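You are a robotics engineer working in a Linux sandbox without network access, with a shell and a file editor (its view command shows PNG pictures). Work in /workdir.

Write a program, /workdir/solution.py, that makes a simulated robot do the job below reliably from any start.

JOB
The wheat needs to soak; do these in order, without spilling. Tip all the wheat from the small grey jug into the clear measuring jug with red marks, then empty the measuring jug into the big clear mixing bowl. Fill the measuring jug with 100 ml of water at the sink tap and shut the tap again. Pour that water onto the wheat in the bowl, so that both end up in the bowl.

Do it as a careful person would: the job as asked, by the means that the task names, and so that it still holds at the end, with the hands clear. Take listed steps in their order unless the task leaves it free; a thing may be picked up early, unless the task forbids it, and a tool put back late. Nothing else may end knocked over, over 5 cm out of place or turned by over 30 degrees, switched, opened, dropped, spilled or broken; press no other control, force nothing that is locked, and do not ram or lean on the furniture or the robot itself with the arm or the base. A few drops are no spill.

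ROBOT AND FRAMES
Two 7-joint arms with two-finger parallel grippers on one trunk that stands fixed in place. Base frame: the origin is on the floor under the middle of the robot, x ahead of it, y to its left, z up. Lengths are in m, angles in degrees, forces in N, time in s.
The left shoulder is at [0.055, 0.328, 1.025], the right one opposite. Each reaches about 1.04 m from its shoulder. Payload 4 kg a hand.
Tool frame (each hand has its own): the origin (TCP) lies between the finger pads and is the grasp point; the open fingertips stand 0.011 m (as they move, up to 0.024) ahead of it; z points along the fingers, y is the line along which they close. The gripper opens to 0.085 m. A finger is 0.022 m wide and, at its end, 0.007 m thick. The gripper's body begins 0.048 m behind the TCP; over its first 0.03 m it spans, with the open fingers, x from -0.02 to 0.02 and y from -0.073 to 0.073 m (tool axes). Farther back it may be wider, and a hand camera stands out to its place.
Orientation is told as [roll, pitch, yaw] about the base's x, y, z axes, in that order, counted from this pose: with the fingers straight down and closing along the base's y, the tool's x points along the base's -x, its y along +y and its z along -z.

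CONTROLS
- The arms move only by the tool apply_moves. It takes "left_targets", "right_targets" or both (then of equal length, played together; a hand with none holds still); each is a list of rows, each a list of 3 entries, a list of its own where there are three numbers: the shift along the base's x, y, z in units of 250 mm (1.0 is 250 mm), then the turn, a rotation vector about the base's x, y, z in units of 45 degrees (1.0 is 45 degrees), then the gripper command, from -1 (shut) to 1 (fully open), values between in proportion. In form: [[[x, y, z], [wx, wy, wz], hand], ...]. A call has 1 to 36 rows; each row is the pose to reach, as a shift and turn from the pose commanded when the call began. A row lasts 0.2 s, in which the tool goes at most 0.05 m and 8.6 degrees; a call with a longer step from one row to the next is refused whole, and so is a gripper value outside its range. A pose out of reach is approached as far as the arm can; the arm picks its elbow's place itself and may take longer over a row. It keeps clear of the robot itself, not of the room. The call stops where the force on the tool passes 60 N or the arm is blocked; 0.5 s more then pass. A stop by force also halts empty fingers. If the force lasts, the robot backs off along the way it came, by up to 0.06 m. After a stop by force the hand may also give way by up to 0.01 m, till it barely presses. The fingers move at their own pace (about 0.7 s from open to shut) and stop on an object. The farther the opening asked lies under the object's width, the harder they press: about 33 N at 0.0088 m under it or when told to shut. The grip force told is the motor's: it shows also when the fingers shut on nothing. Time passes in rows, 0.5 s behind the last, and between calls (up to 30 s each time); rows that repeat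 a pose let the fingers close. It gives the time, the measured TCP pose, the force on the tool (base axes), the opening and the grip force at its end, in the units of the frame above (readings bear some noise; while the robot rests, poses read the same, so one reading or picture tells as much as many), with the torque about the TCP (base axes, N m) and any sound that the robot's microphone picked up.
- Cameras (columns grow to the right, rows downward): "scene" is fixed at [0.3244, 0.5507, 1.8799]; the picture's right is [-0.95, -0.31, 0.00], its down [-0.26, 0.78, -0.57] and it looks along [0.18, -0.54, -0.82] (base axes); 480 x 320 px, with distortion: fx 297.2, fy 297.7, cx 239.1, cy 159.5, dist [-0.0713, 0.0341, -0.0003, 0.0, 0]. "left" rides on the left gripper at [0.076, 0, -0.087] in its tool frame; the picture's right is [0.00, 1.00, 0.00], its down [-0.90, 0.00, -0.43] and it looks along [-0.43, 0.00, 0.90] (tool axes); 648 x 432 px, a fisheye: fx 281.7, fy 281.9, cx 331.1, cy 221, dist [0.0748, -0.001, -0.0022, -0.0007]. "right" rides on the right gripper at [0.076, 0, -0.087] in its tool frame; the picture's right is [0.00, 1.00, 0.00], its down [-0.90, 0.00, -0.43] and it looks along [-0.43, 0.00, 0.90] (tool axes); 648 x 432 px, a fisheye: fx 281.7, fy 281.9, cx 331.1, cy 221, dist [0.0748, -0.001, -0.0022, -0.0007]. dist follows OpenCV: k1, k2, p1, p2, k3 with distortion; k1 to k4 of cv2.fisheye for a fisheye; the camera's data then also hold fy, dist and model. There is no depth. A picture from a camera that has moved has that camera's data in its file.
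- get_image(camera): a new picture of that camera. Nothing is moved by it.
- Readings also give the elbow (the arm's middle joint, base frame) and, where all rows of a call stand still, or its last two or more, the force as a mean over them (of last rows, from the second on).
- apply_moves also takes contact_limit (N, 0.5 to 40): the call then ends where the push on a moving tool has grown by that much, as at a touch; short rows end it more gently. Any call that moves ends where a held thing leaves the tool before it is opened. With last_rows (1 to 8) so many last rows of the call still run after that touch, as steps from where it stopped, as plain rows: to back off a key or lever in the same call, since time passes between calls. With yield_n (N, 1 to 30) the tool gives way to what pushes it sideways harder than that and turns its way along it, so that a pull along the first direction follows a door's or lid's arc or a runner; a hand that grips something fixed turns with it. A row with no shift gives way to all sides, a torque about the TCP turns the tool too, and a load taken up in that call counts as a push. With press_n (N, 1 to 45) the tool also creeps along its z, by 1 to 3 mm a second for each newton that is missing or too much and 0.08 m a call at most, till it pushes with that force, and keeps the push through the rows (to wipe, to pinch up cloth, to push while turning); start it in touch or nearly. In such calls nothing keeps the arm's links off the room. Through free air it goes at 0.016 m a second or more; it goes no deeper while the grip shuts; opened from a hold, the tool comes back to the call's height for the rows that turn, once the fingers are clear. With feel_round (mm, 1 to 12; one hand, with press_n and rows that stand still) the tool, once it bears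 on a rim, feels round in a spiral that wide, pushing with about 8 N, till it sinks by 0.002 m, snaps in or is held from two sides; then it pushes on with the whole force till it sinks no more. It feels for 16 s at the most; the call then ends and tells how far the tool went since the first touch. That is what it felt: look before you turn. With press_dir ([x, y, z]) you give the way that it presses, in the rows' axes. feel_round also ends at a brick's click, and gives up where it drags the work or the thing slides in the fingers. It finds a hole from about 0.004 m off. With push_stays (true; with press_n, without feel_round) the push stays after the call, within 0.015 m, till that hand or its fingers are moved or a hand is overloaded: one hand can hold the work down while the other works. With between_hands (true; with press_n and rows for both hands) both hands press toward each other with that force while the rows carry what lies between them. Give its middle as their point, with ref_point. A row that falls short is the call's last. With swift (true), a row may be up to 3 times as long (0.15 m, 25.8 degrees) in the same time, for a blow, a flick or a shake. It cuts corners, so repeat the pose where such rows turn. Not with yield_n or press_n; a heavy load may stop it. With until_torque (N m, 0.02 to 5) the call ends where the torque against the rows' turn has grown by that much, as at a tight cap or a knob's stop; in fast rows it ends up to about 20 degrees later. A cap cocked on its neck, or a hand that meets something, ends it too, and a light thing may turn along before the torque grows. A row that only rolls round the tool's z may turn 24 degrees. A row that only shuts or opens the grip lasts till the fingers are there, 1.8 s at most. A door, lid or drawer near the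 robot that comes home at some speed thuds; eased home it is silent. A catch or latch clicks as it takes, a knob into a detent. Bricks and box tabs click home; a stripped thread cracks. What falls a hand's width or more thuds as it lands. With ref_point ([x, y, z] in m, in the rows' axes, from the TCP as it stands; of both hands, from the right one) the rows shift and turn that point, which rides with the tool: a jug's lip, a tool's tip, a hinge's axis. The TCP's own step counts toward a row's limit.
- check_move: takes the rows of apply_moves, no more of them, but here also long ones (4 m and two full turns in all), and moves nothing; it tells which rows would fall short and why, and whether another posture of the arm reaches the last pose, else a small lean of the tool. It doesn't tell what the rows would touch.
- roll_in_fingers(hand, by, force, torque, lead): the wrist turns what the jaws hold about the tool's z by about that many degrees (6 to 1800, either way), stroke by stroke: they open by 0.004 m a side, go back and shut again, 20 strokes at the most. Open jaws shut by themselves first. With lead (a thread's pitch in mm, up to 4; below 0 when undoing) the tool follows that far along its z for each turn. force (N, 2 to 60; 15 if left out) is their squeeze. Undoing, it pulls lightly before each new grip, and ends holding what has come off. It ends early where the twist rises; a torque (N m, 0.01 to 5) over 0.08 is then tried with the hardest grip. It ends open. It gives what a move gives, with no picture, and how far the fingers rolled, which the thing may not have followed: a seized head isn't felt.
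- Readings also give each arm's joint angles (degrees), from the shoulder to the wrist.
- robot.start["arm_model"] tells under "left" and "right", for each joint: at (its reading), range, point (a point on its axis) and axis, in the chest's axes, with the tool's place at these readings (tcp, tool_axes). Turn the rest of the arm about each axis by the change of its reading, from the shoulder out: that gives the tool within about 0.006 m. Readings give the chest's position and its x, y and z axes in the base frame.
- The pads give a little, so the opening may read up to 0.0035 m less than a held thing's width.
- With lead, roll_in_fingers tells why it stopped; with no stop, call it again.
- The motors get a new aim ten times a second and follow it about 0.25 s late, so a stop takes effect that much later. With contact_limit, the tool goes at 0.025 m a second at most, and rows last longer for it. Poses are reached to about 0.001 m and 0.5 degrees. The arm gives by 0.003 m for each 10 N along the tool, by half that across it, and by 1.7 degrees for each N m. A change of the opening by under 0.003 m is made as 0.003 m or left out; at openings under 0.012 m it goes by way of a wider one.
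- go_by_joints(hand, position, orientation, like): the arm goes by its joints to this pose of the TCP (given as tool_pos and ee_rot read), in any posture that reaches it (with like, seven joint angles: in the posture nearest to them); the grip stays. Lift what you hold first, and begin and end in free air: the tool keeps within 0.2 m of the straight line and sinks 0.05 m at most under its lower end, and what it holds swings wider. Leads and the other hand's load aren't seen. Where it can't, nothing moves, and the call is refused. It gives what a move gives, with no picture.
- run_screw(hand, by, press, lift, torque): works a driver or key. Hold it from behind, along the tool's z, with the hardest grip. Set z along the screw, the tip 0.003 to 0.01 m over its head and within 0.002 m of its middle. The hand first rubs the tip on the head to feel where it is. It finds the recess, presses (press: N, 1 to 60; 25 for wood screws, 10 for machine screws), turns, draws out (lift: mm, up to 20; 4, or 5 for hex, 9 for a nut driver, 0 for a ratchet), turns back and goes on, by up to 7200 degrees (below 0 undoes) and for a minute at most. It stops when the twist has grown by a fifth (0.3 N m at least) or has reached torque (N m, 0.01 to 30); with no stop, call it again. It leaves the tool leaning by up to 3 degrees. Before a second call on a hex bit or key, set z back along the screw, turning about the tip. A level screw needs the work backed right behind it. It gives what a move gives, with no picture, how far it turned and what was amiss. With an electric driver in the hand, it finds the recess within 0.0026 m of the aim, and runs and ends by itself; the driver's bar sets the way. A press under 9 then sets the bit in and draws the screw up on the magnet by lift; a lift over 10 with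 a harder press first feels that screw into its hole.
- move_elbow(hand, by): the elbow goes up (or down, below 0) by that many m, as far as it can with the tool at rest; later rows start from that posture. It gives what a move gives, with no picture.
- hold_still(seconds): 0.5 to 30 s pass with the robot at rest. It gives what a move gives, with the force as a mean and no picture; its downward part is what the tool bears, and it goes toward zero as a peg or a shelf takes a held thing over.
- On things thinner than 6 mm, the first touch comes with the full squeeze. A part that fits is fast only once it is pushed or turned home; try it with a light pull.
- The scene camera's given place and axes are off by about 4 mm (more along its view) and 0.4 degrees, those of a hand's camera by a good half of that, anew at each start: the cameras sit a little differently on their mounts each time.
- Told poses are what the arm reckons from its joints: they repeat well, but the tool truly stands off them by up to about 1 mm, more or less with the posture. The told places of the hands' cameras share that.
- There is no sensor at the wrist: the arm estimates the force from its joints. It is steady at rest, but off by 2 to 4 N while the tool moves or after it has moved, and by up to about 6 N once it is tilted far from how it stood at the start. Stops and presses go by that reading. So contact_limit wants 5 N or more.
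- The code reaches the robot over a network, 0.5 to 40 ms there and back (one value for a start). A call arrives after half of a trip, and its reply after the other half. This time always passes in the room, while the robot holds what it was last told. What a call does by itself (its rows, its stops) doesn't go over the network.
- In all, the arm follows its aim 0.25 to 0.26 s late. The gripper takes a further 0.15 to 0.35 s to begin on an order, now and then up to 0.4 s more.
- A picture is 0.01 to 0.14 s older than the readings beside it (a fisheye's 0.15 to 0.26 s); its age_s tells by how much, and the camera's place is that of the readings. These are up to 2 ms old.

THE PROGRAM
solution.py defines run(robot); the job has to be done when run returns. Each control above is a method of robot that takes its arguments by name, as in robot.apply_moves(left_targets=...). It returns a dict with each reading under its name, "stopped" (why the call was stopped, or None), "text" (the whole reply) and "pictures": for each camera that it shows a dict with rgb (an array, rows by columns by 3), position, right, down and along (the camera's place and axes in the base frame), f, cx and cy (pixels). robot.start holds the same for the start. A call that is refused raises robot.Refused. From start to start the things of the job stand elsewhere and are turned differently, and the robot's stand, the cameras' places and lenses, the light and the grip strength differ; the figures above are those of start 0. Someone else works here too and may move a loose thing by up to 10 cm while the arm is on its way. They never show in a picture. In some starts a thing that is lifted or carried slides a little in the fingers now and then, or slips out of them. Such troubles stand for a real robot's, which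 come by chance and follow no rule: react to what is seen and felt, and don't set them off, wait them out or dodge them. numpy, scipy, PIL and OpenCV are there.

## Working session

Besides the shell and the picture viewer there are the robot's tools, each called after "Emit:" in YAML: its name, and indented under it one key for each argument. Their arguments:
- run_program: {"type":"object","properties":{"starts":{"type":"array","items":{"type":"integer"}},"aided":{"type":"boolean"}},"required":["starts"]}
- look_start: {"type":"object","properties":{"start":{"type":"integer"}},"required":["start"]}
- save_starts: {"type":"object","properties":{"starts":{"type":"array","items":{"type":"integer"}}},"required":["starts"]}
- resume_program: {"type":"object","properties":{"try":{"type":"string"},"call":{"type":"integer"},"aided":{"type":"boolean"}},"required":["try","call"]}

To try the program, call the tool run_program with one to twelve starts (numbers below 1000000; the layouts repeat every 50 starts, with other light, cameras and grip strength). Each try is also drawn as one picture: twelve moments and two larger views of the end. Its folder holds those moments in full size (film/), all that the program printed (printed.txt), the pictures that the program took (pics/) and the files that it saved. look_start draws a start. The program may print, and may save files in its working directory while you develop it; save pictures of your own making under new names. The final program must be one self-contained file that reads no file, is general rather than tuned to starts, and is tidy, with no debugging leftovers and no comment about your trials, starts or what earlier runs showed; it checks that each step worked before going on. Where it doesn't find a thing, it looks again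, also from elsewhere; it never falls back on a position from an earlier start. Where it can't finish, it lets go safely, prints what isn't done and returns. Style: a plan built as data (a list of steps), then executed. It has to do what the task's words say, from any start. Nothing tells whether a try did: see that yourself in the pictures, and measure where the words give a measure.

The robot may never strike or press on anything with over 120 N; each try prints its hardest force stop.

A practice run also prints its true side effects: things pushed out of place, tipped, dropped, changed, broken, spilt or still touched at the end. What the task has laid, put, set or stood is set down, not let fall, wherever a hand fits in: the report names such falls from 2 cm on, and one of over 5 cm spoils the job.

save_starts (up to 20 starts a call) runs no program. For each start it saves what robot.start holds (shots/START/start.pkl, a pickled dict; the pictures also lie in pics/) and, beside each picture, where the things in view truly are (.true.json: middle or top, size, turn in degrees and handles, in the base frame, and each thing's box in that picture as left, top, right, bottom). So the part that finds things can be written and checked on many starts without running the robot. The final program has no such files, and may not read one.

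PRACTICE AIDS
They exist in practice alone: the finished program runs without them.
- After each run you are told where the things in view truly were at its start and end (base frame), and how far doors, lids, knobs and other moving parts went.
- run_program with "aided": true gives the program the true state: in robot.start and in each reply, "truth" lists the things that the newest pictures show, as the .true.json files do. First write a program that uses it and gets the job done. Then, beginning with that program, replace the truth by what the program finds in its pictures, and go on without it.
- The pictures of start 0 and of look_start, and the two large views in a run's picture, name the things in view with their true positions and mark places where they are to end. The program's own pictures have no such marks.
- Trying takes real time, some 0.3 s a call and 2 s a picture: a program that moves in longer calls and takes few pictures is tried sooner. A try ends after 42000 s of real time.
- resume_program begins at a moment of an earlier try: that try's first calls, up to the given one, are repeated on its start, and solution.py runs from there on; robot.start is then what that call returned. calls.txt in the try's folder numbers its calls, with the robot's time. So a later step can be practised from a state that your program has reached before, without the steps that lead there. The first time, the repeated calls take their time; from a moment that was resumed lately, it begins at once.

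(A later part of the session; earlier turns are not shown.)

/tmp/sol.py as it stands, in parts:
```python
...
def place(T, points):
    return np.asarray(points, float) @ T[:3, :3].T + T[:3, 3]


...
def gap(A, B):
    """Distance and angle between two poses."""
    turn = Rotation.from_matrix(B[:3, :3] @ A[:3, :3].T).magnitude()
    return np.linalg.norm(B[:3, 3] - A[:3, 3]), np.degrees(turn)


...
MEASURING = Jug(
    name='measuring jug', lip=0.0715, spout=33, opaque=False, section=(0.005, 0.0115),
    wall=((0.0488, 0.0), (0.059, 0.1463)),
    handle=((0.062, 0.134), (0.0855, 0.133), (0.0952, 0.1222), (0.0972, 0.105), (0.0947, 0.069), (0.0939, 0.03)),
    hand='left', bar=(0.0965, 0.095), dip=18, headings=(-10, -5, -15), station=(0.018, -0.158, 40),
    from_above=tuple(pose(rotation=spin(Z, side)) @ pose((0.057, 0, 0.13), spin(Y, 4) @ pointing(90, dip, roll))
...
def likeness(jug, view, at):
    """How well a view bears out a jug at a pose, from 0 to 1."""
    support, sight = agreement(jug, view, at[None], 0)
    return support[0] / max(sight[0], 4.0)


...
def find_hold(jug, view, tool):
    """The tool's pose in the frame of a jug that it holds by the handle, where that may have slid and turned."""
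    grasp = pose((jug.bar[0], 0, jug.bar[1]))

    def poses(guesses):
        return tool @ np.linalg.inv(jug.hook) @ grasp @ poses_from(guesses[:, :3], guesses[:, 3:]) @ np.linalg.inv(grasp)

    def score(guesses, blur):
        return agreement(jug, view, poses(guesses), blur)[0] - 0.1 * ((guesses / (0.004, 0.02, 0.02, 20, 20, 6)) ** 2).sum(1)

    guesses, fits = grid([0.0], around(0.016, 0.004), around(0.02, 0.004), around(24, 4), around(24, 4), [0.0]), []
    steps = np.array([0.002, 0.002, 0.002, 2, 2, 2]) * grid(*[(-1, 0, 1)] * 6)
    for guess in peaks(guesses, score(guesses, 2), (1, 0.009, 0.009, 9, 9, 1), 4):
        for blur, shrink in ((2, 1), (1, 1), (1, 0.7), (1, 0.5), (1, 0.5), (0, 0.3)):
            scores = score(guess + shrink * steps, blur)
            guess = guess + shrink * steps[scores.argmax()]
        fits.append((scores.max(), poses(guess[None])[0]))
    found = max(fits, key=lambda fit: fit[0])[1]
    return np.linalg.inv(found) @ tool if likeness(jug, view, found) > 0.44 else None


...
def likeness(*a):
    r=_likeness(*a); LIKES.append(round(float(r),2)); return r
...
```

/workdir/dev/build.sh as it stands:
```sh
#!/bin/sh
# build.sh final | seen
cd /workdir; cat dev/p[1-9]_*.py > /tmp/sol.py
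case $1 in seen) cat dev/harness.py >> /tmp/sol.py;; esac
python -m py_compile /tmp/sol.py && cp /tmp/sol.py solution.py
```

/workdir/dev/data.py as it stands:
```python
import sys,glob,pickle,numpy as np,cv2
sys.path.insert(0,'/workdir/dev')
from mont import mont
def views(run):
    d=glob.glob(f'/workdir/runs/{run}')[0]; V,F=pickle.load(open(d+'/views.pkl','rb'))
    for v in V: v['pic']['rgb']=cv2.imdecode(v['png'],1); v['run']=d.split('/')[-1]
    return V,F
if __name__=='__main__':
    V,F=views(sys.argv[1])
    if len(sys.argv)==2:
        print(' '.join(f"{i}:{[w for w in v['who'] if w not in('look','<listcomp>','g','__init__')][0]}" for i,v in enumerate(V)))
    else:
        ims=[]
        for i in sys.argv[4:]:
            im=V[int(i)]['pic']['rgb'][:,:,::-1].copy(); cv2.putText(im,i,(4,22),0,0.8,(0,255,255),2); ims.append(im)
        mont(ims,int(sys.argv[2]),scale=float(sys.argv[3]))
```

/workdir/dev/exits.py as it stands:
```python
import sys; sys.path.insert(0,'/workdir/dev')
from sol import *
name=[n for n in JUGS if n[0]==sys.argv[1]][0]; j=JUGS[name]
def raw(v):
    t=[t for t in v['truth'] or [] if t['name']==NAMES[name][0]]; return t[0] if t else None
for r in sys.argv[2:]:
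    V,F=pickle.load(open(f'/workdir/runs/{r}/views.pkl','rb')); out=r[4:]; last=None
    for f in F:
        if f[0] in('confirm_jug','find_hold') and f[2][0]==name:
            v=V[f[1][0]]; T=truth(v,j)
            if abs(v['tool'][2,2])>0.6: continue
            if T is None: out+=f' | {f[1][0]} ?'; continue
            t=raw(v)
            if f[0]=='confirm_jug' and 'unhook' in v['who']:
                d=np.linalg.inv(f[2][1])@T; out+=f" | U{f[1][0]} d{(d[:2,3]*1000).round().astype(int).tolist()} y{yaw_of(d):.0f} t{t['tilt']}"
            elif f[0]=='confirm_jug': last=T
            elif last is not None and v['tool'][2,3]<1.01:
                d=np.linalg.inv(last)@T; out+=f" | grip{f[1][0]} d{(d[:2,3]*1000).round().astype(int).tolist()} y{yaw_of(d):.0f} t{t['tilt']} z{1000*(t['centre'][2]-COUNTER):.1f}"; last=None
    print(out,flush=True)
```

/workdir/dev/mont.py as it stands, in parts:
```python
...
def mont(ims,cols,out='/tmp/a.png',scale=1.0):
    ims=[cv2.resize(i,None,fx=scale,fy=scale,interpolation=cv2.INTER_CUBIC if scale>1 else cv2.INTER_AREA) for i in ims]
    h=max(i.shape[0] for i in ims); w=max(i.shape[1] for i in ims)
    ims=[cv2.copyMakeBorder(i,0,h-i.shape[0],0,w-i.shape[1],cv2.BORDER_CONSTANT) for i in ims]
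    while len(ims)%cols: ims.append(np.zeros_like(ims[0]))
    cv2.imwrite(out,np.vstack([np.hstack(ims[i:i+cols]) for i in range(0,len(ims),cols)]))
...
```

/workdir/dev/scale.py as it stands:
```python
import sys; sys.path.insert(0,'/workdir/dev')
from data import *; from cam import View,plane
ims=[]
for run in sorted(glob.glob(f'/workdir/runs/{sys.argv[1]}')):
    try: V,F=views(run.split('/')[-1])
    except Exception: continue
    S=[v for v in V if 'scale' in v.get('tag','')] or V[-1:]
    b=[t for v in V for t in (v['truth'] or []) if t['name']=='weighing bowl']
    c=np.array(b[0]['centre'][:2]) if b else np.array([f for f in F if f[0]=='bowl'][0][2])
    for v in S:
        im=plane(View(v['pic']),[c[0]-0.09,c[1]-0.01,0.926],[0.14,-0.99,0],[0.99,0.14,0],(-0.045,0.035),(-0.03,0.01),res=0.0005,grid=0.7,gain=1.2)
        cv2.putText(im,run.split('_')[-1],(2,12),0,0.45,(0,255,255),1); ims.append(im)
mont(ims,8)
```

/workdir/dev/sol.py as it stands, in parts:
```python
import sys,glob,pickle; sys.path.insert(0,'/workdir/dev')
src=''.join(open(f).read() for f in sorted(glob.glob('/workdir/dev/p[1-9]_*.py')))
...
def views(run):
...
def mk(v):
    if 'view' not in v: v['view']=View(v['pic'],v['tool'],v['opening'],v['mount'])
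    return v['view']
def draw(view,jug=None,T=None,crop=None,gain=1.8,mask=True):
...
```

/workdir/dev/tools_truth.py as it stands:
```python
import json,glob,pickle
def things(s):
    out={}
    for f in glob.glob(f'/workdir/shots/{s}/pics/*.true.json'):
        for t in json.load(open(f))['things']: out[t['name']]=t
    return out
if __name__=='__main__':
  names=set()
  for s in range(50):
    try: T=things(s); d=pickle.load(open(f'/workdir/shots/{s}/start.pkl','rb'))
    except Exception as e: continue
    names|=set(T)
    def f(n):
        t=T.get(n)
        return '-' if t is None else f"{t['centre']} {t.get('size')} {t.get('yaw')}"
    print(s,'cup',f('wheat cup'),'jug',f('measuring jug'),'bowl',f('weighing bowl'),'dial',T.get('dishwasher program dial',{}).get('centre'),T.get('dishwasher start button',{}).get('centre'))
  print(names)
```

```bash
cd /workdir/dev; export OMP_NUM_THREADS=1; cat > /tmp/t.py <<'E'
import sys; sys.path.insert(0,'/workdir/dev')
import sol
from sol import *
src2=src.replace("if likeness(jug, view, found) > 0.44 else None","")
G={'__name__':'x'}; import types; m=types.ModuleType('x'); sys.modules['x']=m; exec(compile(src2,'s','exec'),m.__dict__)
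ims=[]
for r,idx in (('020_start113',(20,24)),('020_start111',(22,26)),('020_start110',(23,33)),('020_start109',(28,32)),('020_start108',(21,22)),('020_start102',(21,26))):
    V,F=views(r)
    for i in idx:
        v=V[i]; j=MEASURING; W=mk(v); h=m.find_hold(j,W,v['tool']); T=v['tool']@np.linalg.inv(h); t=[t for t in v['truth'] if t['name']=='measuring jug'][0]
        print(r,i,round(likeness(j,W,T),2),((place(T,(0.0147,0,j.height/2))-t['centre'])*1000).round(),'off',np.round(gap(h,j.hook),3),'tilt',t['tilt'],round(np.degrees(np.arccos(T[2,2]))))
        if i==idx[0]: ims.append(draw(W,j,T,gain=1.3))
mont(ims,3,scale=0.75)
E
python /tmp/t.py
```

```text
020_start113 20 0.41 [11. -7. 10.] off [8.0000e-03 1.0194e+01] tilt 3 11
020_start113 24 0.43 [ 7. -6.  9.] off [0.009 7.222] tilt 1 9
020_start111 22 0.33 [14. -8. 14.] off [1.000e-02 1.005e+01] tilt 4 10
020_start111 26 0.43 [ 3. -4. -2.] off [ 0.015 12.166] tilt 1 0
020_start110 23 0.36 [10. -7. 10.] off [0.01  9.962] tilt 2 10
020_start110 33 0.37 [ 7. -3. 11.] off [9.0000e-03 1.0524e+01] tilt 1 9
020_start109 28 0.43 [ 5. -1. -3.] off [0.007 3.212] tilt 2 3
020_start109 32 0.4 [ 4. -1. -3.] off [0.007 3.677] tilt 1 1
020_start108 21 0.44 [ 1. -2.  2.] off [3.000e-03 3.594e+00] tilt 2 2
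020_start108 22 0.48 [ 8. -3. -2.] off [0.01 3.  ] tilt 2 0
020_start102 21 0.47 [12. -8.  8.] off [0.01  9.368] tilt 1 10
020_start102 26 0.55 [ 7. -6. -5.] off [0.008 5.474] tilt 2 1
```

View /tmp/a.png

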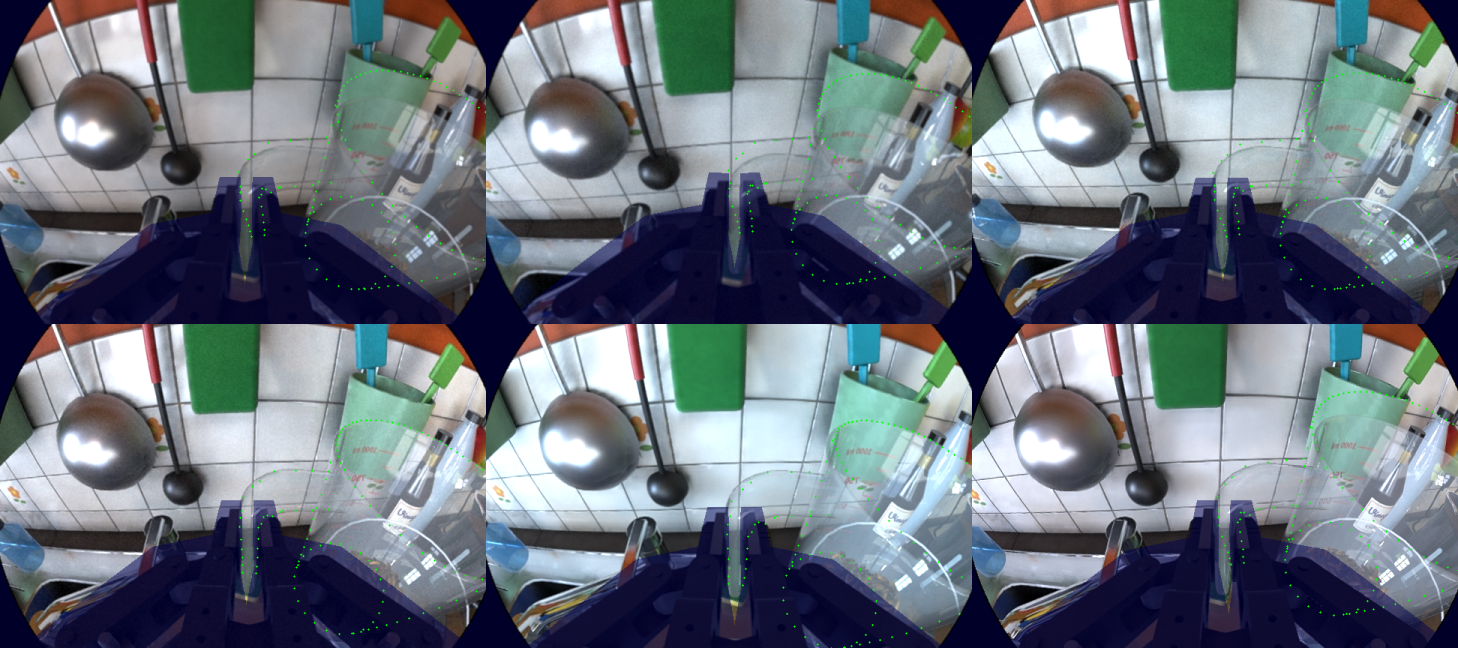

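```bash
cd /workdir; export OMP_NUM_THREADS=1; python dev/fake.py -m -s 17 18 19 20 > /tmp/f1.txt & python dev/fake.py -m -s 21 22 23 24; wait; cat /tmp/f1.txt; dev/build.sh seen; df -h /workdir | tail -1
```

```text
21 ok t 339 shifts 3 noway 2 swing 32.8 water 82 cpu 9 moved measuring jug at 3 to -0.025,-0.205,40 slid measuring jug 21 t=205
22 ok t 355 shifts 3 noway 1 swing 35.4 water 82 cpu 12 moved measuring jug at 7 to 0.076,-0.122,40 slid measuring jug -16 t=337
23 ok t 333 shifts 3 noway 0 swing 34.9 water 82 cpu 9 moved measuring jug at 1 to 0.060,-0.025,48 slid grey jug 17 t=126 slid measuring jug -13 t=279
24 ok t 342 shifts 3 noway 0 swing 35.3 water 82 cpu 7 moved grey jug at 4 to -0.055,-0.382,-82 slid measuring jug -18 t=278
17 ok t 359 shifts 3 noway 0 swing 38.4 water 82 cpu 9 moved measuring jug at 7 to 0.034,-0.085,40 slid measuring jug 13 t=302
18 ok t 369 shifts 3 noway 0 swing 38.4 water 82 cpu 10 moved grey jug at 9 to 0.057,-0.347,-45 slid measuring jug -13 t=315
19 ok t 352 shifts 3 noway 2 swing 34.2 water 82 cpu 11 moved measuring jug at 6 to 0.003,-0.062,40 slid grey jug -13 t=151
20 ok t 358 shifts 3 noway 2 swing 41.0 water 82 cpu 9 moved grey jug at 9 to 0.052,-0.281,-45 slid measuring jug -11 t=216
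/dev/vda        252G  2.9G   79G   4% /
```

Emit:
run_program:
  starts: [117,118,119,120,121,122,123,124,125,126,127,129]
  aided: true

```text
start 117: the program ran to its end; ended at 448 s after 208 calls; force stops 0; side effects: none; picture: runs/022_start117/film.png
truly, at the start (base frame, m): wheat cup middle [0.426, -0.389, 0.941], turned -94.0 degrees; measuring jug middle [0.466, -0.158, 0.975], turned 20.0 degrees; weighing bowl middle [0.76, -0.2, 0.996], turned -90.0 degrees; dishwasher program dial middle [0.373, -0.25, 0.777], turned to 0.0 degrees (shut 0.0, open 240.0); tare button middle [0.664, -0.245, 0.926], slid to -0.0 (shut 0.0, open 0.003); kettle switch middle [0.704, -0.361, 0.941], turned to 0.0 degrees (shut 0.0, open 14.0); dishwasher start button middle [0.382, -0.5, 0.771], slid to -0.0 (shut 0.0, open 0.002); dishwasher power button middle [0.382, -0.15, 0.771], slid to -0.0 (shut 0.0, open 0.002); kettle lid middle [0.779, -0.442, 1.118], turned to -0.0 degrees (shut 0.0, open 82.0); kettle middle [0.752, -0.448, 1.017], turned -165.0 degrees
truly, at the end (base frame, m): wheat cup middle [0.48, -0.445, 0.941], turned -46.0 degrees; measuring jug middle [0.505, -0.244, 0.975], turned 43.0 degrees; weighing bowl middle [0.76, -0.2, 0.996], turned -90.0 degrees; kettle lid middle [0.779, -0.442, 1.118], turned to -0.0 degrees (shut 0.0, open 82.0); postcard middle [0.635, -0.185, 1.6], turned -90.0 degrees; kettle switch middle [0.704, -0.361, 0.941], turned to 0.0 degrees (shut 0.0, open 14.0); right lower cupboard flap middle [0.639, 0.253, 1.636], turned to 0.0 degrees (shut 0.0, open 85.0); tare button middle [0.664, -0.245, 0.926], slid to -0.0 (shut 0.0, open 0.003)
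truly, parts that move: dishwasher program dial turns from 0 (shut) to 240 (open) degrees: 0 at the start, 0 to 0 on the way, 0 at the end; tare button slides from 0 (shut) to 3 (open) mm: -0 at the start, -0 to -0 on the way, -0 at the end; kettle switch turns from 0 (shut) to 14 (open) degrees: 0 at the start, 0 to 0 on the way, 0 at the end; dishwasher start button slides from 0 (shut) to 2 (open) mm: -0 at the start, -0 to -0 on the way, -0 at the end; dishwasher power button slides from 0 (shut) to 2 (open) mm: -0 at the start, -0 to -0 on the way, -0 at the end; kettle lid turns from 0 (shut) to 82 (open) degrees: -0 at the start, -0 to -0 on the way, -0 at the end; right lower cupboard flap turns from 0 (shut) to 85 (open) degrees: 0 at the start, 0 to 0 on the way, 0 at the end; washer lid turns from 0 (shut) to 95 (open) degrees: -0 at the start, -0 to -0 on the way, -0 at the end

start 118: the program ran to its end; ended at 408 s after 182 calls; force stops 0; side effects: none; picture: runs/022_start118/film.png
truly, at the start (base frame, m): wheat cup middle [0.538, -0.376, 0.941], turned -97.0 degrees; measuring jug middle [0.551, -0.126, 0.975], turned -166.0 degrees; weighing bowl middle [0.86, -0.1, 0.996], turned -90.0 degrees; dishwasher start button middle [0.482, -0.4, 0.771], slid to -0.0 (shut 0.0, open 0.002); dishwasher program dial middle [0.473, -0.15, 0.777], turned to 0.0 degrees (shut 0.0, open 240.0)
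truly, at the end (base frame, m): wheat cup middle [0.578, -0.343, 0.941], turned -34.0 degrees; measuring jug middle [0.601, -0.144, 0.975], turned 35.0 degrees; weighing bowl middle [0.86, -0.1, 0.996], turned -90.0 degrees; kettle lid middle [0.879, -0.342, 1.118], turned to -0.0 degrees (shut 0.0, open 82.0); postcard middle [0.735, -0.085, 1.6], turned -90.0 degrees; kettle switch middle [0.804, -0.261, 0.941], turned to 0.0 degrees (shut 0.0, open 14.0); right lower cupboard flap middle [0.739, 0.353, 1.636], turned to 0.0 degrees (shut 0.0, open 85.0); tare button middle [0.764, -0.145, 0.926], slid to -0.0 (shut 0.0, open 0.003)
truly, parts that move: dishwasher start button slides from 0 (shut) to 2 (open) mm: -0 at the start, -0 to -0 on the way, -0 at the end; dishwasher program dial turns from 0 (shut) to 240 (open) degrees: 0 at the start, 0 to 0 on the way, 0 at the end; kettle lid turns from 0 (shut) to 82 (open) degrees: -0 at the start, -0 to -0 on the way, -0 at the end; kettle switch turns from 0 (shut) to 14 (open) degrees: 0 at the start, 0 to 0 on the way, 0 at the end; tare button slides from 0 (shut) to 3 (open) mm: -0 at the start, -0 to -0 on the way, -0 at the end; right lower cupboard flap turns from 0 (shut) to 85 (open) degrees: 0 at the start, 0 to 0 on the way, 0 at the end; washer lid turns from 0 (shut) to 95 (open) degrees: -0 at the start, -0 to -0 on the way, -0 at the end; kitchen tap spout turns from -15 (shut) to 55 (open) degrees: -0 at the start, -0.1 to 0.1 on the way, -0 at the end

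start 119: the program ran to its end; ended at 404 s after 175 calls; force stops 0; side effects: none; picture: runs/022_start119/film.png
truly, at the start (base frame, m): wheat cup middle [0.509, -0.256, 0.941], turned 69.0 degrees; measuring jug middle [0.493, -0.059, 0.975], turned -121.0 degrees; weighing bowl middle [0.76, -0.1, 0.996], turned -90.0 degrees; dishwasher start button middle [0.382, -0.4, 0.771], slid to -0.0 (shut 0.0, open 0.002); kettle switch middle [0.704, -0.261, 0.941], turned to 0.0 degrees (shut 0.0, open 14.0); dishwasher program dial middle [0.373, -0.15, 0.777], turned to 0.0 degrees (shut 0.0, open 240.0); tare button middle [0.664, -0.145, 0.926], slid to -0.0 (shut 0.0, open 0.003); kettle lid middle [0.779, -0.342, 1.118], turned to -0.0 degrees (shut 0.0, open 82.0); kettle middle [0.752, -0.348, 1.017], turned -165.0 degrees
truly, at the end (base frame, m): wheat cup middle [0.481, -0.341, 0.941], turned -47.0 degrees; measuring jug middle [0.501, -0.143, 0.975], turned 42.0 degrees; weighing bowl middle [0.76, -0.1, 0.996], turned -90.0 degrees; kettle lid middle [0.779, -0.342, 1.118], turned to -0.0 degrees (shut 0.0, open 82.0); kettle switch middle [0.704, -0.261, 0.941], turned to 0.0 degrees (shut 0.0, open 14.0); postcard middle [0.635, -0.085, 1.6], turned -90.0 degrees; right lower cupboard flap middle [0.639, 0.353, 1.636], turned to 0.0 degrees (shut 0.0, open 85.0); tare button middle [0.664, -0.145, 0.926], slid to -0.0 (shut 0.0, open 0.003)
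truly, parts that move: dishwasher start button slides from 0 (shut) to 2 (open) mm: -0 at the start, -0 to -0 on the way, -0 at the end; kettle switch turns from 0 (shut) to 14 (open) degrees: 0 at the start, 0 to 0 on the way, 0 at the end; dishwasher program dial turns from 0 (shut) to 240 (open) degrees: 0 at the start, 0 to 0 on the way, 0 at the end; tare button slides from 0 (shut) to 3 (open) mm: -0 at the start, -0 to -0 on the way, -0 at the end; kettle lid turns from 0 (shut) to 82 (open) degrees: -0 at the start, -0 to -0 on the way, -0 at the end; right lower cupboard flap turns from 0 (shut) to 85 (open) degrees: 0 at the start, 0 to 0 on the way, 0 at the end; washer lid turns from 0 (shut) to 95 (open) degrees: -0 at the start, -0 to -0 on the way, -0 at the end; toaster lever slides from 0 (shut) to 70 (open) mm: -0 at the start, -0 to -0 on the way, -0 at the end

start 120: the program ran to its end; ended at 414 s after 186 calls; force stops 0; side effects: none; picture: runs/022_start120/film.png
truly, at the start (base frame, m): wheat cup middle [0.481, -0.446, 0.941], turned -54.0 degrees; measuring jug middle [0.505, -0.096, 0.975], turned -5.0 degrees; weighing bowl middle [0.76, -0.15, 0.996], turned -90.0 degrees; dishwasher start button middle [0.382, -0.45, 0.771], slid to -0.0 (shut 0.0, open 0.002); dishwasher program dial middle [0.373, -0.2, 0.777], turned to 0.0 degrees (shut 0.0, open 240.0); kettle switch middle [0.704, -0.311, 0.941], turned to 0.0 degrees (shut 0.0, open 14.0); tare button middle [0.664, -0.195, 0.926], slid to -0.0 (shut 0.0, open 0.003); kettle lid middle [0.779, -0.392, 1.118], turned to -0.0 degrees (shut 0.0, open 82.0); kettle middle [0.752, -0.398, 1.017], turned -165.0 degrees; dishwasher power button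 middle [0.382, -0.1, 0.771], slid to -0.0 (shut 0.0, open 0.002)
truly, at the end (base frame, m): wheat cup middle [0.479, -0.394, 0.941], turned -37.0 degrees; measuring jug middle [0.505, -0.196, 0.975], turned 45.0 degrees; weighing bowl middle [0.76, -0.15, 0.996], turned -90.0 degrees; kettle lid middle [0.779, -0.392, 1.118], turned to -0.0 degrees (shut 0.0, open 82.0); kettle switch middle [0.704, -0.311, 0.941], turned to 0.0 degrees (shut 0.0, open 14.0); right lower cupboard flap middle [0.639, 0.303, 1.636], turned to 0.0 degrees (shut 0.0, open 85.0); tare button middle [0.664, -0.195, 0.926], slid to -0.0 (shut 0.0, open 0.003)
truly, parts that move: dishwasher start button slides from 0 (shut) to 2 (open) mm: -0 at the start, -0 to -0 on the way, -0 at the end; dishwasher program dial turns from 0 (shut) to 240 (open) degrees: 0 at the start, 0 to 0 on the way, 0 at the end; kettle switch turns from 0 (shut) to 14 (open) degrees: 0 at the start, 0 to 0 on the way, 0 at the end; tare button slides from 0 (shut) to 3 (open) mm: -0 at the start, -0 to -0 on the way, -0 at the end; kettle lid turns from 0 (shut) to 82 (open) degrees: -0 at the start, -0 to -0 on the way, -0 at the end; dishwasher power button slides from 0 (shut) to 2 (open) mm: -0 at the start, -0 to -0 on the way, -0 at the end; right lower cupboard flap turns from 0 (shut) to 85 (open) degrees: 0 at the start, 0 to 0 on the way, 0 at the end; washer lid turns from 0 (shut) to 95 (open) degrees: -0 at the start, -0 to -0 on the way, -0 at the end

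start 121: the program ran to its end; ended at 407 s after 179 calls; force stops 0; side effects: none; picture: runs/022_start121/film.png
truly, at the start (base frame, m): wheat cup middle [0.559, -0.353, 0.941], turned 107.0 degrees; measuring jug middle [0.568, -0.096, 0.975], turned 72.0 degrees; weighing bowl middle [0.86, -0.1, 0.996], turned -90.0 degrees; dishwasher start button middle [0.482, -0.4, 0.771], slid to -0.0 (shut 0.0, open 0.002); dishwasher program dial middle [0.473, -0.15, 0.777], turned to 0.0 degrees (shut 0.0, open 240.0)
truly, at the end (base frame, m): wheat cup middle [0.583, -0.34, 0.941], turned -48.0 degrees; measuring jug middle [0.603, -0.143, 0.975], turned 42.0 degrees; weighing bowl middle [0.86, -0.1, 0.996], turned -90.0 degrees; kettle lid middle [0.879, -0.342, 1.118], turned to -0.0 degrees (shut 0.0, open 82.0); postcard middle [0.735, -0.085, 1.6], turned -90.0 degrees; kettle switch middle [0.804, -0.261, 0.941], turned to 0.0 degrees (shut 0.0, open 14.0); right lower cupboard flap middle [0.739, 0.353, 1.636], turned to 0.0 degrees (shut 0.0, open 85.0); tare button middle [0.764, -0.145, 0.926], slid to -0.0 (shut 0.0, open 0.003)
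truly, parts that move: dishwasher start button slides from 0 (shut) to 2 (open) mm: -0 at the start, -0 to -0 on the way, -0 at the end; dishwasher program dial turns from 0 (shut) to 240 (open) degrees: 0 at the start, 0 to 0 on the way, 0 at the end; kettle lid turns from 0 (shut) to 82 (open) degrees: -0 at the start, -0 to -0 on the way, -0 at the end; kettle switch turns from 0 (shut) to 14 (open) degrees: 0 at the start, 0 to 0 on the way, 0 at the end; tare button slides from 0 (shut) to 3 (open) mm: -0 at the start, -0 to -0 on the way, -0 at the end; right lower cupboard flap turns from 0 (shut) to 85 (open) degrees: 0 at the start, 0 to 0 on the way, 0 at the end; toaster lever slides from 0 (shut) to 70 (open) mm: -0 at the start, -0 to -0 on the way, -0 at the end; washer lid turns from 0 (shut) to 95 (open) degrees: -0 at the start, -0 to -0 on the way, -0 at the end

start 122: the program ran to its end; ended at 410 s after 181 calls; force stops 0; side effects: none; picture: runs/022_start122/film.png
truly, at the start (base frame, m): wheat cup middle [0.475, -0.344, 0.941], turned 153.0 degrees; measuring jug middle [0.479, -0.15, 0.975], turned 166.0 degrees; weighing bowl middle [0.76, -0.2, 0.996], turned -90.0 degrees; dishwasher program dial middle [0.373, -0.25, 0.777], turned to 0.0 degrees (shut 0.0, open 240.0); tare button middle [0.664, -0.245, 0.926], slid to -0.0 (shut 0.0, open 0.003); kettle switch middle [0.704, -0.361, 0.941], turned to 0.0 degrees (shut 0.0, open 14.0); dishwasher start button middle [0.382, -0.5, 0.771], slid to -0.0 (shut 0.0, open 0.002); dishwasher power button middle [0.382, -0.15, 0.771], slid to -0.0 (shut 0.0, open 0.002); kettle lid middle [0.779, -0.442, 1.118], turned to -0.0 degrees (shut 0.0, open 82.0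); kettle middle [0.752, -0.448, 1.017], turned -165.0 degrees
truly, at the end (base frame, m): wheat cup middle [0.481, -0.44, 0.941], turned -48.0 degrees; measuring jug middle [0.498, -0.24, 0.975], turned 39.0 degrees; weighing bowl middle [0.76, -0.2, 0.996], turned -90.0 degrees; kettle lid middle [0.779, -0.442, 1.118], turned to -0.0 degrees (shut 0.0, open 82.0); kettle switch middle [0.704, -0.361, 0.941], turned to 0.0 degrees (shut 0.0, open 14.0); right lower cupboard flap middle [0.639, 0.253, 1.636], turned to 0.0 degrees (shut 0.0, open 85.0); tare button middle [0.664, -0.245, 0.926], slid to -0.0 (shut 0.0, open 0.003)
truly, parts that move: dishwasher program dial turns from 0 (shut) to 240 (open) degrees: 0 at the start, 0 to 0 on the way, 0 at the end; tare button slides from 0 (shut) to 3 (open) mm: -0 at the start, -0 to -0 on the way, -0 at the end; kettle switch turns from 0 (shut) to 14 (open) degrees: 0 at the start, 0 to 0 on the way, 0 at the end; dishwasher start button slides from 0 (shut) to 2 (open) mm: -0 at the start, -0 to -0 on the way, -0 at the end; dishwasher power button slides from 0 (shut) to 2 (open) mm: -0 at the start, -0 to -0 on the way, -0 at the end; kettle lid turns from 0 (shut) to 82 (open) degrees: -0 at the start, -0 to -0 on the way, -0 at the end; right lower cupboard flap turns from 0 (shut) to 85 (open) degrees: 0 at the start, 0 to 0 on the way, 0 at the end; washer lid turns from 0 (shut) to 95 (open) degrees: -0 at the start, -0 to -0 on the way, -0 at the end

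start 123: the program ran to its end; ended at 388 s after 174 calls; force stops 0; side effects: none; picture: runs/022_start123/film.png
truly, at the start (base frame, m): wheat cup middle [0.5, -0.39, 0.941], turned 179.0 degrees; measuring jug middle [0.481, -0.066, 0.975], turned 48.0 degrees; weighing bowl middle [0.76, -0.1, 0.996], turned -90.0 degrees; dishwasher start button middle [0.382, -0.4, 0.771], slid to -0.0 (shut 0.0, open 0.002); kettle switch middle [0.704, -0.261, 0.941], turned to 0.0 degrees (shut 0.0, open 14.0); dishwasher program dial middle [0.373, -0.15, 0.777], turned to 0.0 degrees (shut 0.0, open 240.0); tare button middle [0.664, -0.145, 0.926], slid to -0.0 (shut 0.0, open 0.003); kettle lid middle [0.779, -0.342, 1.118], turned to -0.0 degrees (shut 0.0, open 82.0); kettle middle [0.752, -0.348, 1.017], turned -165.0 degrees
truly, at the end (base frame, m): wheat cup middle [0.482, -0.341, 0.941], turned -49.0 degrees; measuring jug middle [0.5, -0.143, 0.975], turned 40.0 degrees; weighing bowl middle [0.76, -0.1, 0.996], turned -90.0 degrees; kettle lid middle [0.779, -0.342, 1.118], turned to -0.0 degrees (shut 0.0, open 82.0); kettle switch middle [0.704, -0.261, 0.941], turned to 0.0 degrees (shut 0.0, open 14.0); right lower cupboard flap middle [0.639, 0.353, 1.636], turned to 0.0 degrees (shut 0.0, open 85.0); tare button middle [0.664, -0.145, 0.926], slid to -0.0 (shut 0.0, open 0.003)
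truly, parts that move: dishwasher start button slides from 0 (shut) to 2 (open) mm: -0 at the start, -0 to -0 on the way, -0 at the end; kettle switch turns from 0 (shut) to 14 (open) degrees: 0 at the start, 0 to 0 on the way, 0 at the end; dishwasher program dial turns from 0 (shut) to 240 (open) degrees: 0 at the start, 0 to 0 on the way, 0 at the end; tare button slides from 0 (shut) to 3 (open) mm: -0 at the start, -0 to -0 on the way, -0 at the end; kettle lid turns from 0 (shut) to 82 (open) degrees: -0 at the start, -0 to -0 on the way, -0 at the end; right lower cupboard flap turns from 0 (shut) to 85 (open) degrees: 0 at the start, 0 to 0 on the way, 0 at the end; washer lid turns from 0 (shut) to 95 (open) degrees: -0 at the start, -0 to -0 on the way, -0 at the end; toaster lever slides from 0 (shut) to 70 (open) mm: -0 at the start, -0 to -0 on the way, -0 at the end

start 124: the program ran to its end; ended at 392 s after 179 calls; force stops 0; side effects: none; picture: runs/022_start124/film.png
truly, at the start (base frame, m): wheat cup middle [0.486, -0.36, 0.941], turned -82.0 degrees; measuring jug middle [0.502, -0.129, 0.975], turned 6.0 degrees; weighing bowl middle [0.76, -0.1, 0.996], turned -90.0 degrees; dishwasher start button middle [0.382, -0.4, 0.771], slid to -0.0 (shut 0.0, open 0.002); kettle switch middle [0.704, -0.261, 0.941], turned to 0.0 degrees (shut 0.0, open 14.0); dishwasher program dial middle [0.373, -0.15, 0.777], turned to 0.0 degrees (shut 0.0, open 240.0); tare button middle [0.664, -0.145, 0.926], slid to -0.0 (shut 0.0, open 0.003); kettle lid middle [0.779, -0.342, 1.118], turned to -0.0 degrees (shut 0.0, open 82.0); kettle middle [0.752, -0.348, 1.017], turned -165.0 degrees
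truly, at the end (base frame, m): wheat cup middle [0.481, -0.341, 0.941], turned -36.0 degrees; measuring jug middle [0.496, -0.141, 0.975], turned 32.0 degrees; weighing bowl middle [0.76, -0.1, 0.996], turned -90.0 degrees; kettle lid middle [0.779, -0.342, 1.118], turned to -0.0 degrees (shut 0.0, open 82.0); postcard middle [0.635, -0.085, 1.6], turned -90.0 degrees; kettle switch middle [0.704, -0.261, 0.941], turned to 0.0 degrees (shut 0.0, open 14.0); right lower cupboard flap middle [0.639, 0.353, 1.636], turned to 0.0 degrees (shut 0.0, open 85.0); tare button middle [0.664, -0.145, 0.926], slid to -0.0 (shut 0.0, open 0.003)
truly, parts that move: dishwasher start button slides from 0 (shut) to 2 (open) mm: -0 at the start, -0 to -0 on the way, -0 at the end; kettle switch turns from 0 (shut) to 14 (open) degrees: 0 at the start, 0 to 0 on the way, 0 at the end; dishwasher program dial turns from 0 (shut) to 240 (open) degrees: 0 at the start, 0 to 0 on the way, 0 at the end; tare button slides from 0 (shut) to 3 (open) mm: -0 at the start, -0 to -0 on the way, -0 at the end; kettle lid turns from 0 (shut) to 82 (open) degrees: -0 at the start, -0 to -0 on the way, -0 at the end; right lower cupboard flap turns from 0 (shut) to 85 (open) degrees: 0 at the start, 0 to 0 on the way, 0 at the end; washer lid turns from 0 (shut) to 95 (open) degrees: -0 at the start, -0 to -0 on the way, -0 at the end; kitchen tap spout turns from -15 (shut) to 55 (open) degrees: -0 at the start, -0.2 to 0.3 on the way, 0.3 at the end

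start 125: the program ran to its end; ended at 469 s after 216 calls; force stops 0; side effects: none; picture: runs/022_start125/film.png
truly, at the start (base frame, m): wheat cup middle [0.422, -0.339, 0.941], turned -39.0 degrees; measuring jug middle [0.47, -0.102, 0.975], turned -55.0 degrees; weighing bowl middle [0.71, -0.15, 0.996], turned -90.0 degrees; kettle switch middle [0.654, -0.311, 0.941], turned to 0.0 degrees (shut 0.0, open 14.0); tare button middle [0.614, -0.195, 0.926], slid to -0.0 (shut 0.0, open 0.003); kettle lid middle [0.729, -0.392, 1.118], turned to -0.0 degrees (shut 0.0, open 82.0); kettle middle [0.702, -0.398, 1.017], turned -165.0 degrees; dishwasher start button middle [0.332, -0.45, 0.771], slid to -0.0 (shut 0.0, open 0.002); dishwasher program dial middle [0.323, -0.2, 0.777], turned to 0.0 degrees (shut 0.0, open 240.0); kettle base middle [0.732, -0.39, 0.914], turned -165.0 degrees; kitchen scale middle [0.699, -0.152, 0.917], turned -82.0 degrees; kitchen tap spout middle [0.775, 0.205, 1.009], turned to -0.0 degrees (shut -15.0, open 55.0); lunch plate middle [0.63, 0.36, 0.768], turned -111.0 degrees
truly, at the end (base frame, m): wheat cup middle [0.431, -0.392, 0.941], turned -46.0 degrees; measuring jug middle [0.454, -0.192, 0.975], turned 42.0 degrees; weighing bowl middle [0.71, -0.15, 0.996], turned -90.0 degrees; kettle lid middle [0.729, -0.392, 1.118], turned to -0.0 degrees (shut 0.0, open 82.0); kettle switch middle [0.654, -0.311, 0.941], turned to 0.0 degrees (shut 0.0, open 14.0); postcard middle [0.585, -0.135, 1.6], turned -90.0 degrees; right lower cupboard flap middle [0.589, 0.303, 1.636], turned to 0.0 degrees (shut 0.0, open 85.0); tare button middle [0.614, -0.195, 0.926], slid to -0.0 (shut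 0.0, open 0.003)
truly, parts that move: kettle switch turns from 0 (shut) to 14 (open) degrees: 0 at the start, 0 to 0 on the way, 0 at the end; tare button slides from 0 (shut) to 3 (open) mm: -0 at the start, -0 to -0 on the way, -0 at the end; kettle lid turns from 0 (shut) to 82 (open) degrees: -0 at the start, -0 to -0 on the way, -0 at the end; dishwasher start button slides from 0 (shut) to 2 (open) mm: -0 at the start, -0 to -0 on the way, -0 at the end; dishwasher program dial turns from 0 (shut) to 240 (open) degrees: 0 at the start, 0 to 0 on the way, 0 at the end; kitchen tap spout turns from -15 (shut) to 55 (open) degrees: -0 at the start, -0.3 to 0.2 on the way, 0.1 at the end; right lower cupboard flap turns from 0 (shut) to 85 (open) degrees: 0 at the start, 0 to 0 on the way, 0 at the end; washer lid turns from 0 (shut) to 95 (open) degrees: -0 at the start, -0 to -0 on the way, -0 at the end

start 126: the program ran to its end; ended at 412 s after 181 calls; force stops 0; side effects: none; picture: runs/022_start126/film.png
truly, at the start (base frame, m): wheat cup middle [0.504, -0.367, 0.941], turned 36.0 degrees; measuring jug middle [0.456, -0.177, 0.975], turned -48.0 degrees; weighing bowl middle [0.76, -0.15, 0.996], turned -90.0 degrees; dishwasher start button middle [0.382, -0.45, 0.771], slid to -0.0 (shut 0.0, open 0.002); dishwasher program dial middle [0.373, -0.2, 0.777], turned to 0.0 degrees (shut 0.0, open 240.0); kettle switch middle [0.704, -0.311, 0.941], turned to 0.0 degrees (shut 0.0, open 14.0); tare button middle [0.664, -0.195, 0.926], slid to -0.0 (shut 0.0, open 0.003); kettle lid middle [0.779, -0.392, 1.118], turned to -0.0 degrees (shut 0.0, open 82.0); kettle middle [0.752, -0.398, 1.017], turned -165.0 degrees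; dishwasher power button middle [0.382, -0.1, 0.771], slid to -0.0 (shut 0.0, open 0.002)
truly, at the end (base frame, m): wheat cup middle [0.483, -0.391, 0.941], turned -37.0 degrees; measuring jug middle [0.493, -0.191, 0.975], turned 33.0 degrees; weighing bowl middle [0.76, -0.15, 0.996], turned -90.0 degrees; kettle lid middle [0.779, -0.392, 1.118], turned to -0.0 degrees (shut 0.0, open 82.0); kettle switch middle [0.704, -0.311, 0.941], turned to 0.0 degrees (shut 0.0, open 14.0); postcard middle [0.635, -0.135, 1.6], turned -90.0 degrees; right lower cupboard flap middle [0.639, 0.303, 1.636], turned to 0.0 degrees (shut 0.0, open 85.0); tare button middle [0.664, -0.195, 0.926], slid to -0.0 (shut 0.0, open 0.003)
truly, parts that move: dishwasher start button slides from 0 (shut) to 2 (open) mm: -0 at the start, -0 to -0 on the way, -0 at the end; dishwasher program dial turns from 0 (shut) to 240 (open) degrees: 0 at the start, 0 to 0 on the way, 0 at the end; kettle switch turns from 0 (shut) to 14 (open) degrees: 0 at the start, 0 to 0 on the way, 0 at the end; tare button slides from 0 (shut) to 3 (open) mm: -0 at the start, -0 to -0 on the way, -0 at the end; kettle lid turns from 0 (shut) to 82 (open) degrees: -0 at the start, -0 to -0 on the way, -0 at the end; dishwasher power button slides from 0 (shut) to 2 (open) mm: -0 at the start, -0 to -0 on the way, -0 at the end; right lower cupboard flap turns from 0 (shut) to 85 (open) degrees: 0 at the start, 0 to 0 on the way, 0 at the end; washer lid turns from 0 (shut) to 95 (open) degrees: -0 at the start, -0 to -0 on the way, -0 at the end

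start 127: the program ran to its end; ended at 372 s after 162 calls; force stops 0; side effects: none; picture: runs/022_start127/film.png
truly, at the start (base frame, m): wheat cup middle [0.427, -0.387, 0.941], turned -45.0 degrees; measuring jug middle [0.47, -0.218, 0.975], turned 6.0 degrees; weighing bowl middle [0.71, -0.15, 0.996], turned -90.0 degrees; kettle switch middle [0.654, -0.311, 0.941], turned to 0.0 degrees (shut 0.0, open 14.0); tare button middle [0.614, -0.195, 0.926], slid to -0.0 (shut 0.0, open 0.003); kettle lid middle [0.729, -0.392, 1.118], turned to -0.0 degrees (shut 0.0, open 82.0); kettle middle [0.702, -0.398, 1.017], turned -165.0 degrees; dishwasher start button middle [0.332, -0.45, 0.771], slid to -0.0 (shut 0.0, open 0.002); dishwasher program dial middle [0.323, -0.2, 0.777], turned to 0.0 degrees (shut 0.0, open 240.0); kettle base middle [0.732, -0.39, 0.914], turned -165.0 degrees; dishwasher power button middle [0.332, -0.1, 0.771], slid to -0.0 (shut 0.0, open 0.002); kitchen scale middle [0.699, -0.152, 0.917], turned -82.0 degrees; kitchen tap spout middle [0.775, 0.205, 1.009], turned to -0.0 degrees (shut -15.0, open 55.0); lunch plate middle [0.63, 0.36, 0.768], turned -111.0 degrees
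truly, at the end (base frame, m): wheat cup middle [0.431, -0.394, 0.941], turned -45.0 degrees; measuring jug middle [0.456, -0.194, 0.975], turned 42.0 degrees; weighing bowl middle [0.71, -0.15, 0.996], turned -90.0 degrees; kettle lid middle [0.729, -0.392, 1.118], turned to -0.0 degrees (shut 0.0, open 82.0); kettle switch middle [0.654, -0.311, 0.941], turned to 0.0 degrees (shut 0.0, open 14.0); right lower cupboard flap middle [0.589, 0.303, 1.636], turned to 0.0 degrees (shut 0.0, open 85.0); tare button middle [0.614, -0.195, 0.926], slid to -0.0 (shut 0.0, open 0.003)
truly, parts that move: kettle switch turns from 0 (shut) to 14 (open) degrees: 0 at the start, 0 to 0 on the way, 0 at the end; tare button slides from 0 (shut) to 3 (open) mm: -0 at the start, -0 to -0 on the way, -0 at the end; kettle lid turns from 0 (shut) to 82 (open) degrees: -0 at the start, -0 to -0 on the way, -0 at the end; dishwasher start button slides from 0 (shut) to 2 (open) mm: -0 at the start, -0 to -0 on the way, -0 at the end; dishwasher program dial turns from 0 (shut) to 240 (open) degrees: 0 at the start, 0 to 0 on the way, 0 at the end; dishwasher power button slides from 0 (shut) to 2 (open) mm: -0 at the start, -0 to -0 on the way, -0 at the end; kitchen tap spout turns from -15 (shut) to 55 (open) degrees: -0 at the start, -0.1 to -0 on the way, 0 at the end; right lower cupboard flap turns from 0 (shut) to 85 (open) degrees: 0 at the start, 0 to 0 on the way, 0 at the end

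start 129: the program ran to its end; ended at 417 s after 181 calls; force stops 0; side effects: none; picture: runs/022_start129/film.png
truly, at the start (base frame, m): wheat cup middle [0.469, -0.402, 0.941], turned 14.0 degrees; measuring jug middle [0.456, -0.24, 0.975], turned -159.0 degrees; weighing bowl middle [0.76, -0.2, 0.996], turned -90.0 degrees; dishwasher program dial middle [0.373, -0.25, 0.777], turned to 0.0 degrees (shut 0.0, open 240.0); tare button middle [0.664, -0.245, 0.926], slid to -0.0 (shut 0.0, open 0.003); kettle switch middle [0.704, -0.361, 0.941], turned to 0.0 degrees (shut 0.0, open 14.0); dishwasher start button middle [0.382, -0.5, 0.771], slid to -0.0 (shut 0.0, open 0.002); dishwasher power button middle [0.382, -0.15, 0.771], slid to -0.0 (shut 0.0, open 0.002); kettle lid middle [0.779, -0.442, 1.118], turned to -0.0 degrees (shut 0.0, open 82.0); kettle middle [0.752, -0.448, 1.017], turned -165.0 degrees
truly, at the end (base frame, m): wheat cup middle [0.481, -0.44, 0.941], turned -47.0 degrees; measuring jug middle [0.501, -0.243, 0.975], turned 40.0 degrees; weighing bowl middle [0.76, -0.2, 0.996], turned -90.0 degrees; kettle lid middle [0.779, -0.442, 1.118], turned to -0.0 degrees (shut 0.0, open 82.0); kettle switch middle [0.704, -0.361, 0.941], turned to 0.0 degrees (shut 0.0, open 14.0); right lower cupboard flap middle [0.639, 0.253, 1.636], turned to 0.0 degrees (shut 0.0, open 85.0); tare button middle [0.664, -0.245, 0.926], slid to -0.0 (shut 0.0, open 0.003)
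truly, parts that move: dishwasher program dial turns from 0 (shut) to 240 (open) degrees: 0 at the start, 0 to 0 on the way, 0 at the end; tare button slides from 0 (shut) to 3 (open) mm: -0 at the start, -0 to -0 on the way, -0 at the end; kettle switch turns from 0 (shut) to 14 (open) degrees: 0 at the start, 0 to 0 on the way, 0 at the end; dishwasher start button slides from 0 (shut) to 2 (open) mm: -0 at the start, -0 to -0 on the way, -0 at the end; dishwasher power button slides from 0 (shut) to 2 (open) mm: -0 at the start, -0 to -0 on the way, -0 at the end; kettle lid turns from 0 (shut) to 82 (open) degrees: -0 at the start, -0 to -0 on the way, -0 at the end; right lower cupboard flap turns from 0 (shut) to 85 (open) degrees: 0 at the start, 0 to 0 on the way, 0 at the end; washer lid turns from 0 (shut) to 95 (open) degrees: -0 at the start, -0 to -0 on the way, -0 at the end
```

```bash
cd /workdir/runs; for d in 022_*; do echo "== $d done: $(grep -c '^done' $d/printed.txt) $(grep -E 'trouble|not done|heard|Trace' $d/printed.txt | cut -c1-140 | tr '\n' ';') NONE: $(grep NONE $d/printed.txt | awk '{print $1 $2 $6}' | tr '\n' ' ')"; done; export OMP_NUM_THREADS=1; cd ../dev; python exits.py g $(cd ../runs; ls -d 022_*); python scale.py '022*'
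```

```text
== 022_start117 done: 8  NONE: confirm_jug[10]measuring 
== 022_start118 done: 8  NONE: 
== 022_start119 done: 8  NONE: 
== 022_start120 done: 8  NONE: confirm_jug[4]measuring 
== 022_start121 done: 8  NONE: 
== 022_start122 done: 8  NONE: 
== 022_start123 done: 8  NONE: find_hold[20]measuring find_hold[24]measuring 
== 022_start124 done: 8  NONE: find_hold[20]measuring 
== 022_start125 done: 8  NONE: confirm_jug[4]measuring find_hold[30]measuring find_hold[34]measuring 
== 022_start126 done: 8  NONE: find_hold[29]measuring 
== 022_start127 done: 8  NONE: 
== 022_start129 done: 8  NONE: 
start117 | grip21 d[1, 0] y0 t0 z38.0
start118 | grip15 d[3, 1] y0 t0 z38.0
start119 | grip15 d[1, 0] y0 t1 z38.0
start120 | grip18 d[1, 0] y0 t0 z38.0
start121 | grip15 d[1, 0] y0 t1 z38.0
start122 | grip15 d[2, -1] y-0 t0 z38.0
start123 | grip15 d[1, 1] y0 t0 z38.0
start124 | grip15 d[1, 1] y0 t1 z38.0
start125 | grip24 d[3, 0] y0 t1 z38.0
start126 | grip15 d[1, 0] y0 t1 z38.0
start127 | grip12 d[3, 0] y0 t0 z38.0
start129 | grip15 d[2, 1] y0 t1 z38.0
```

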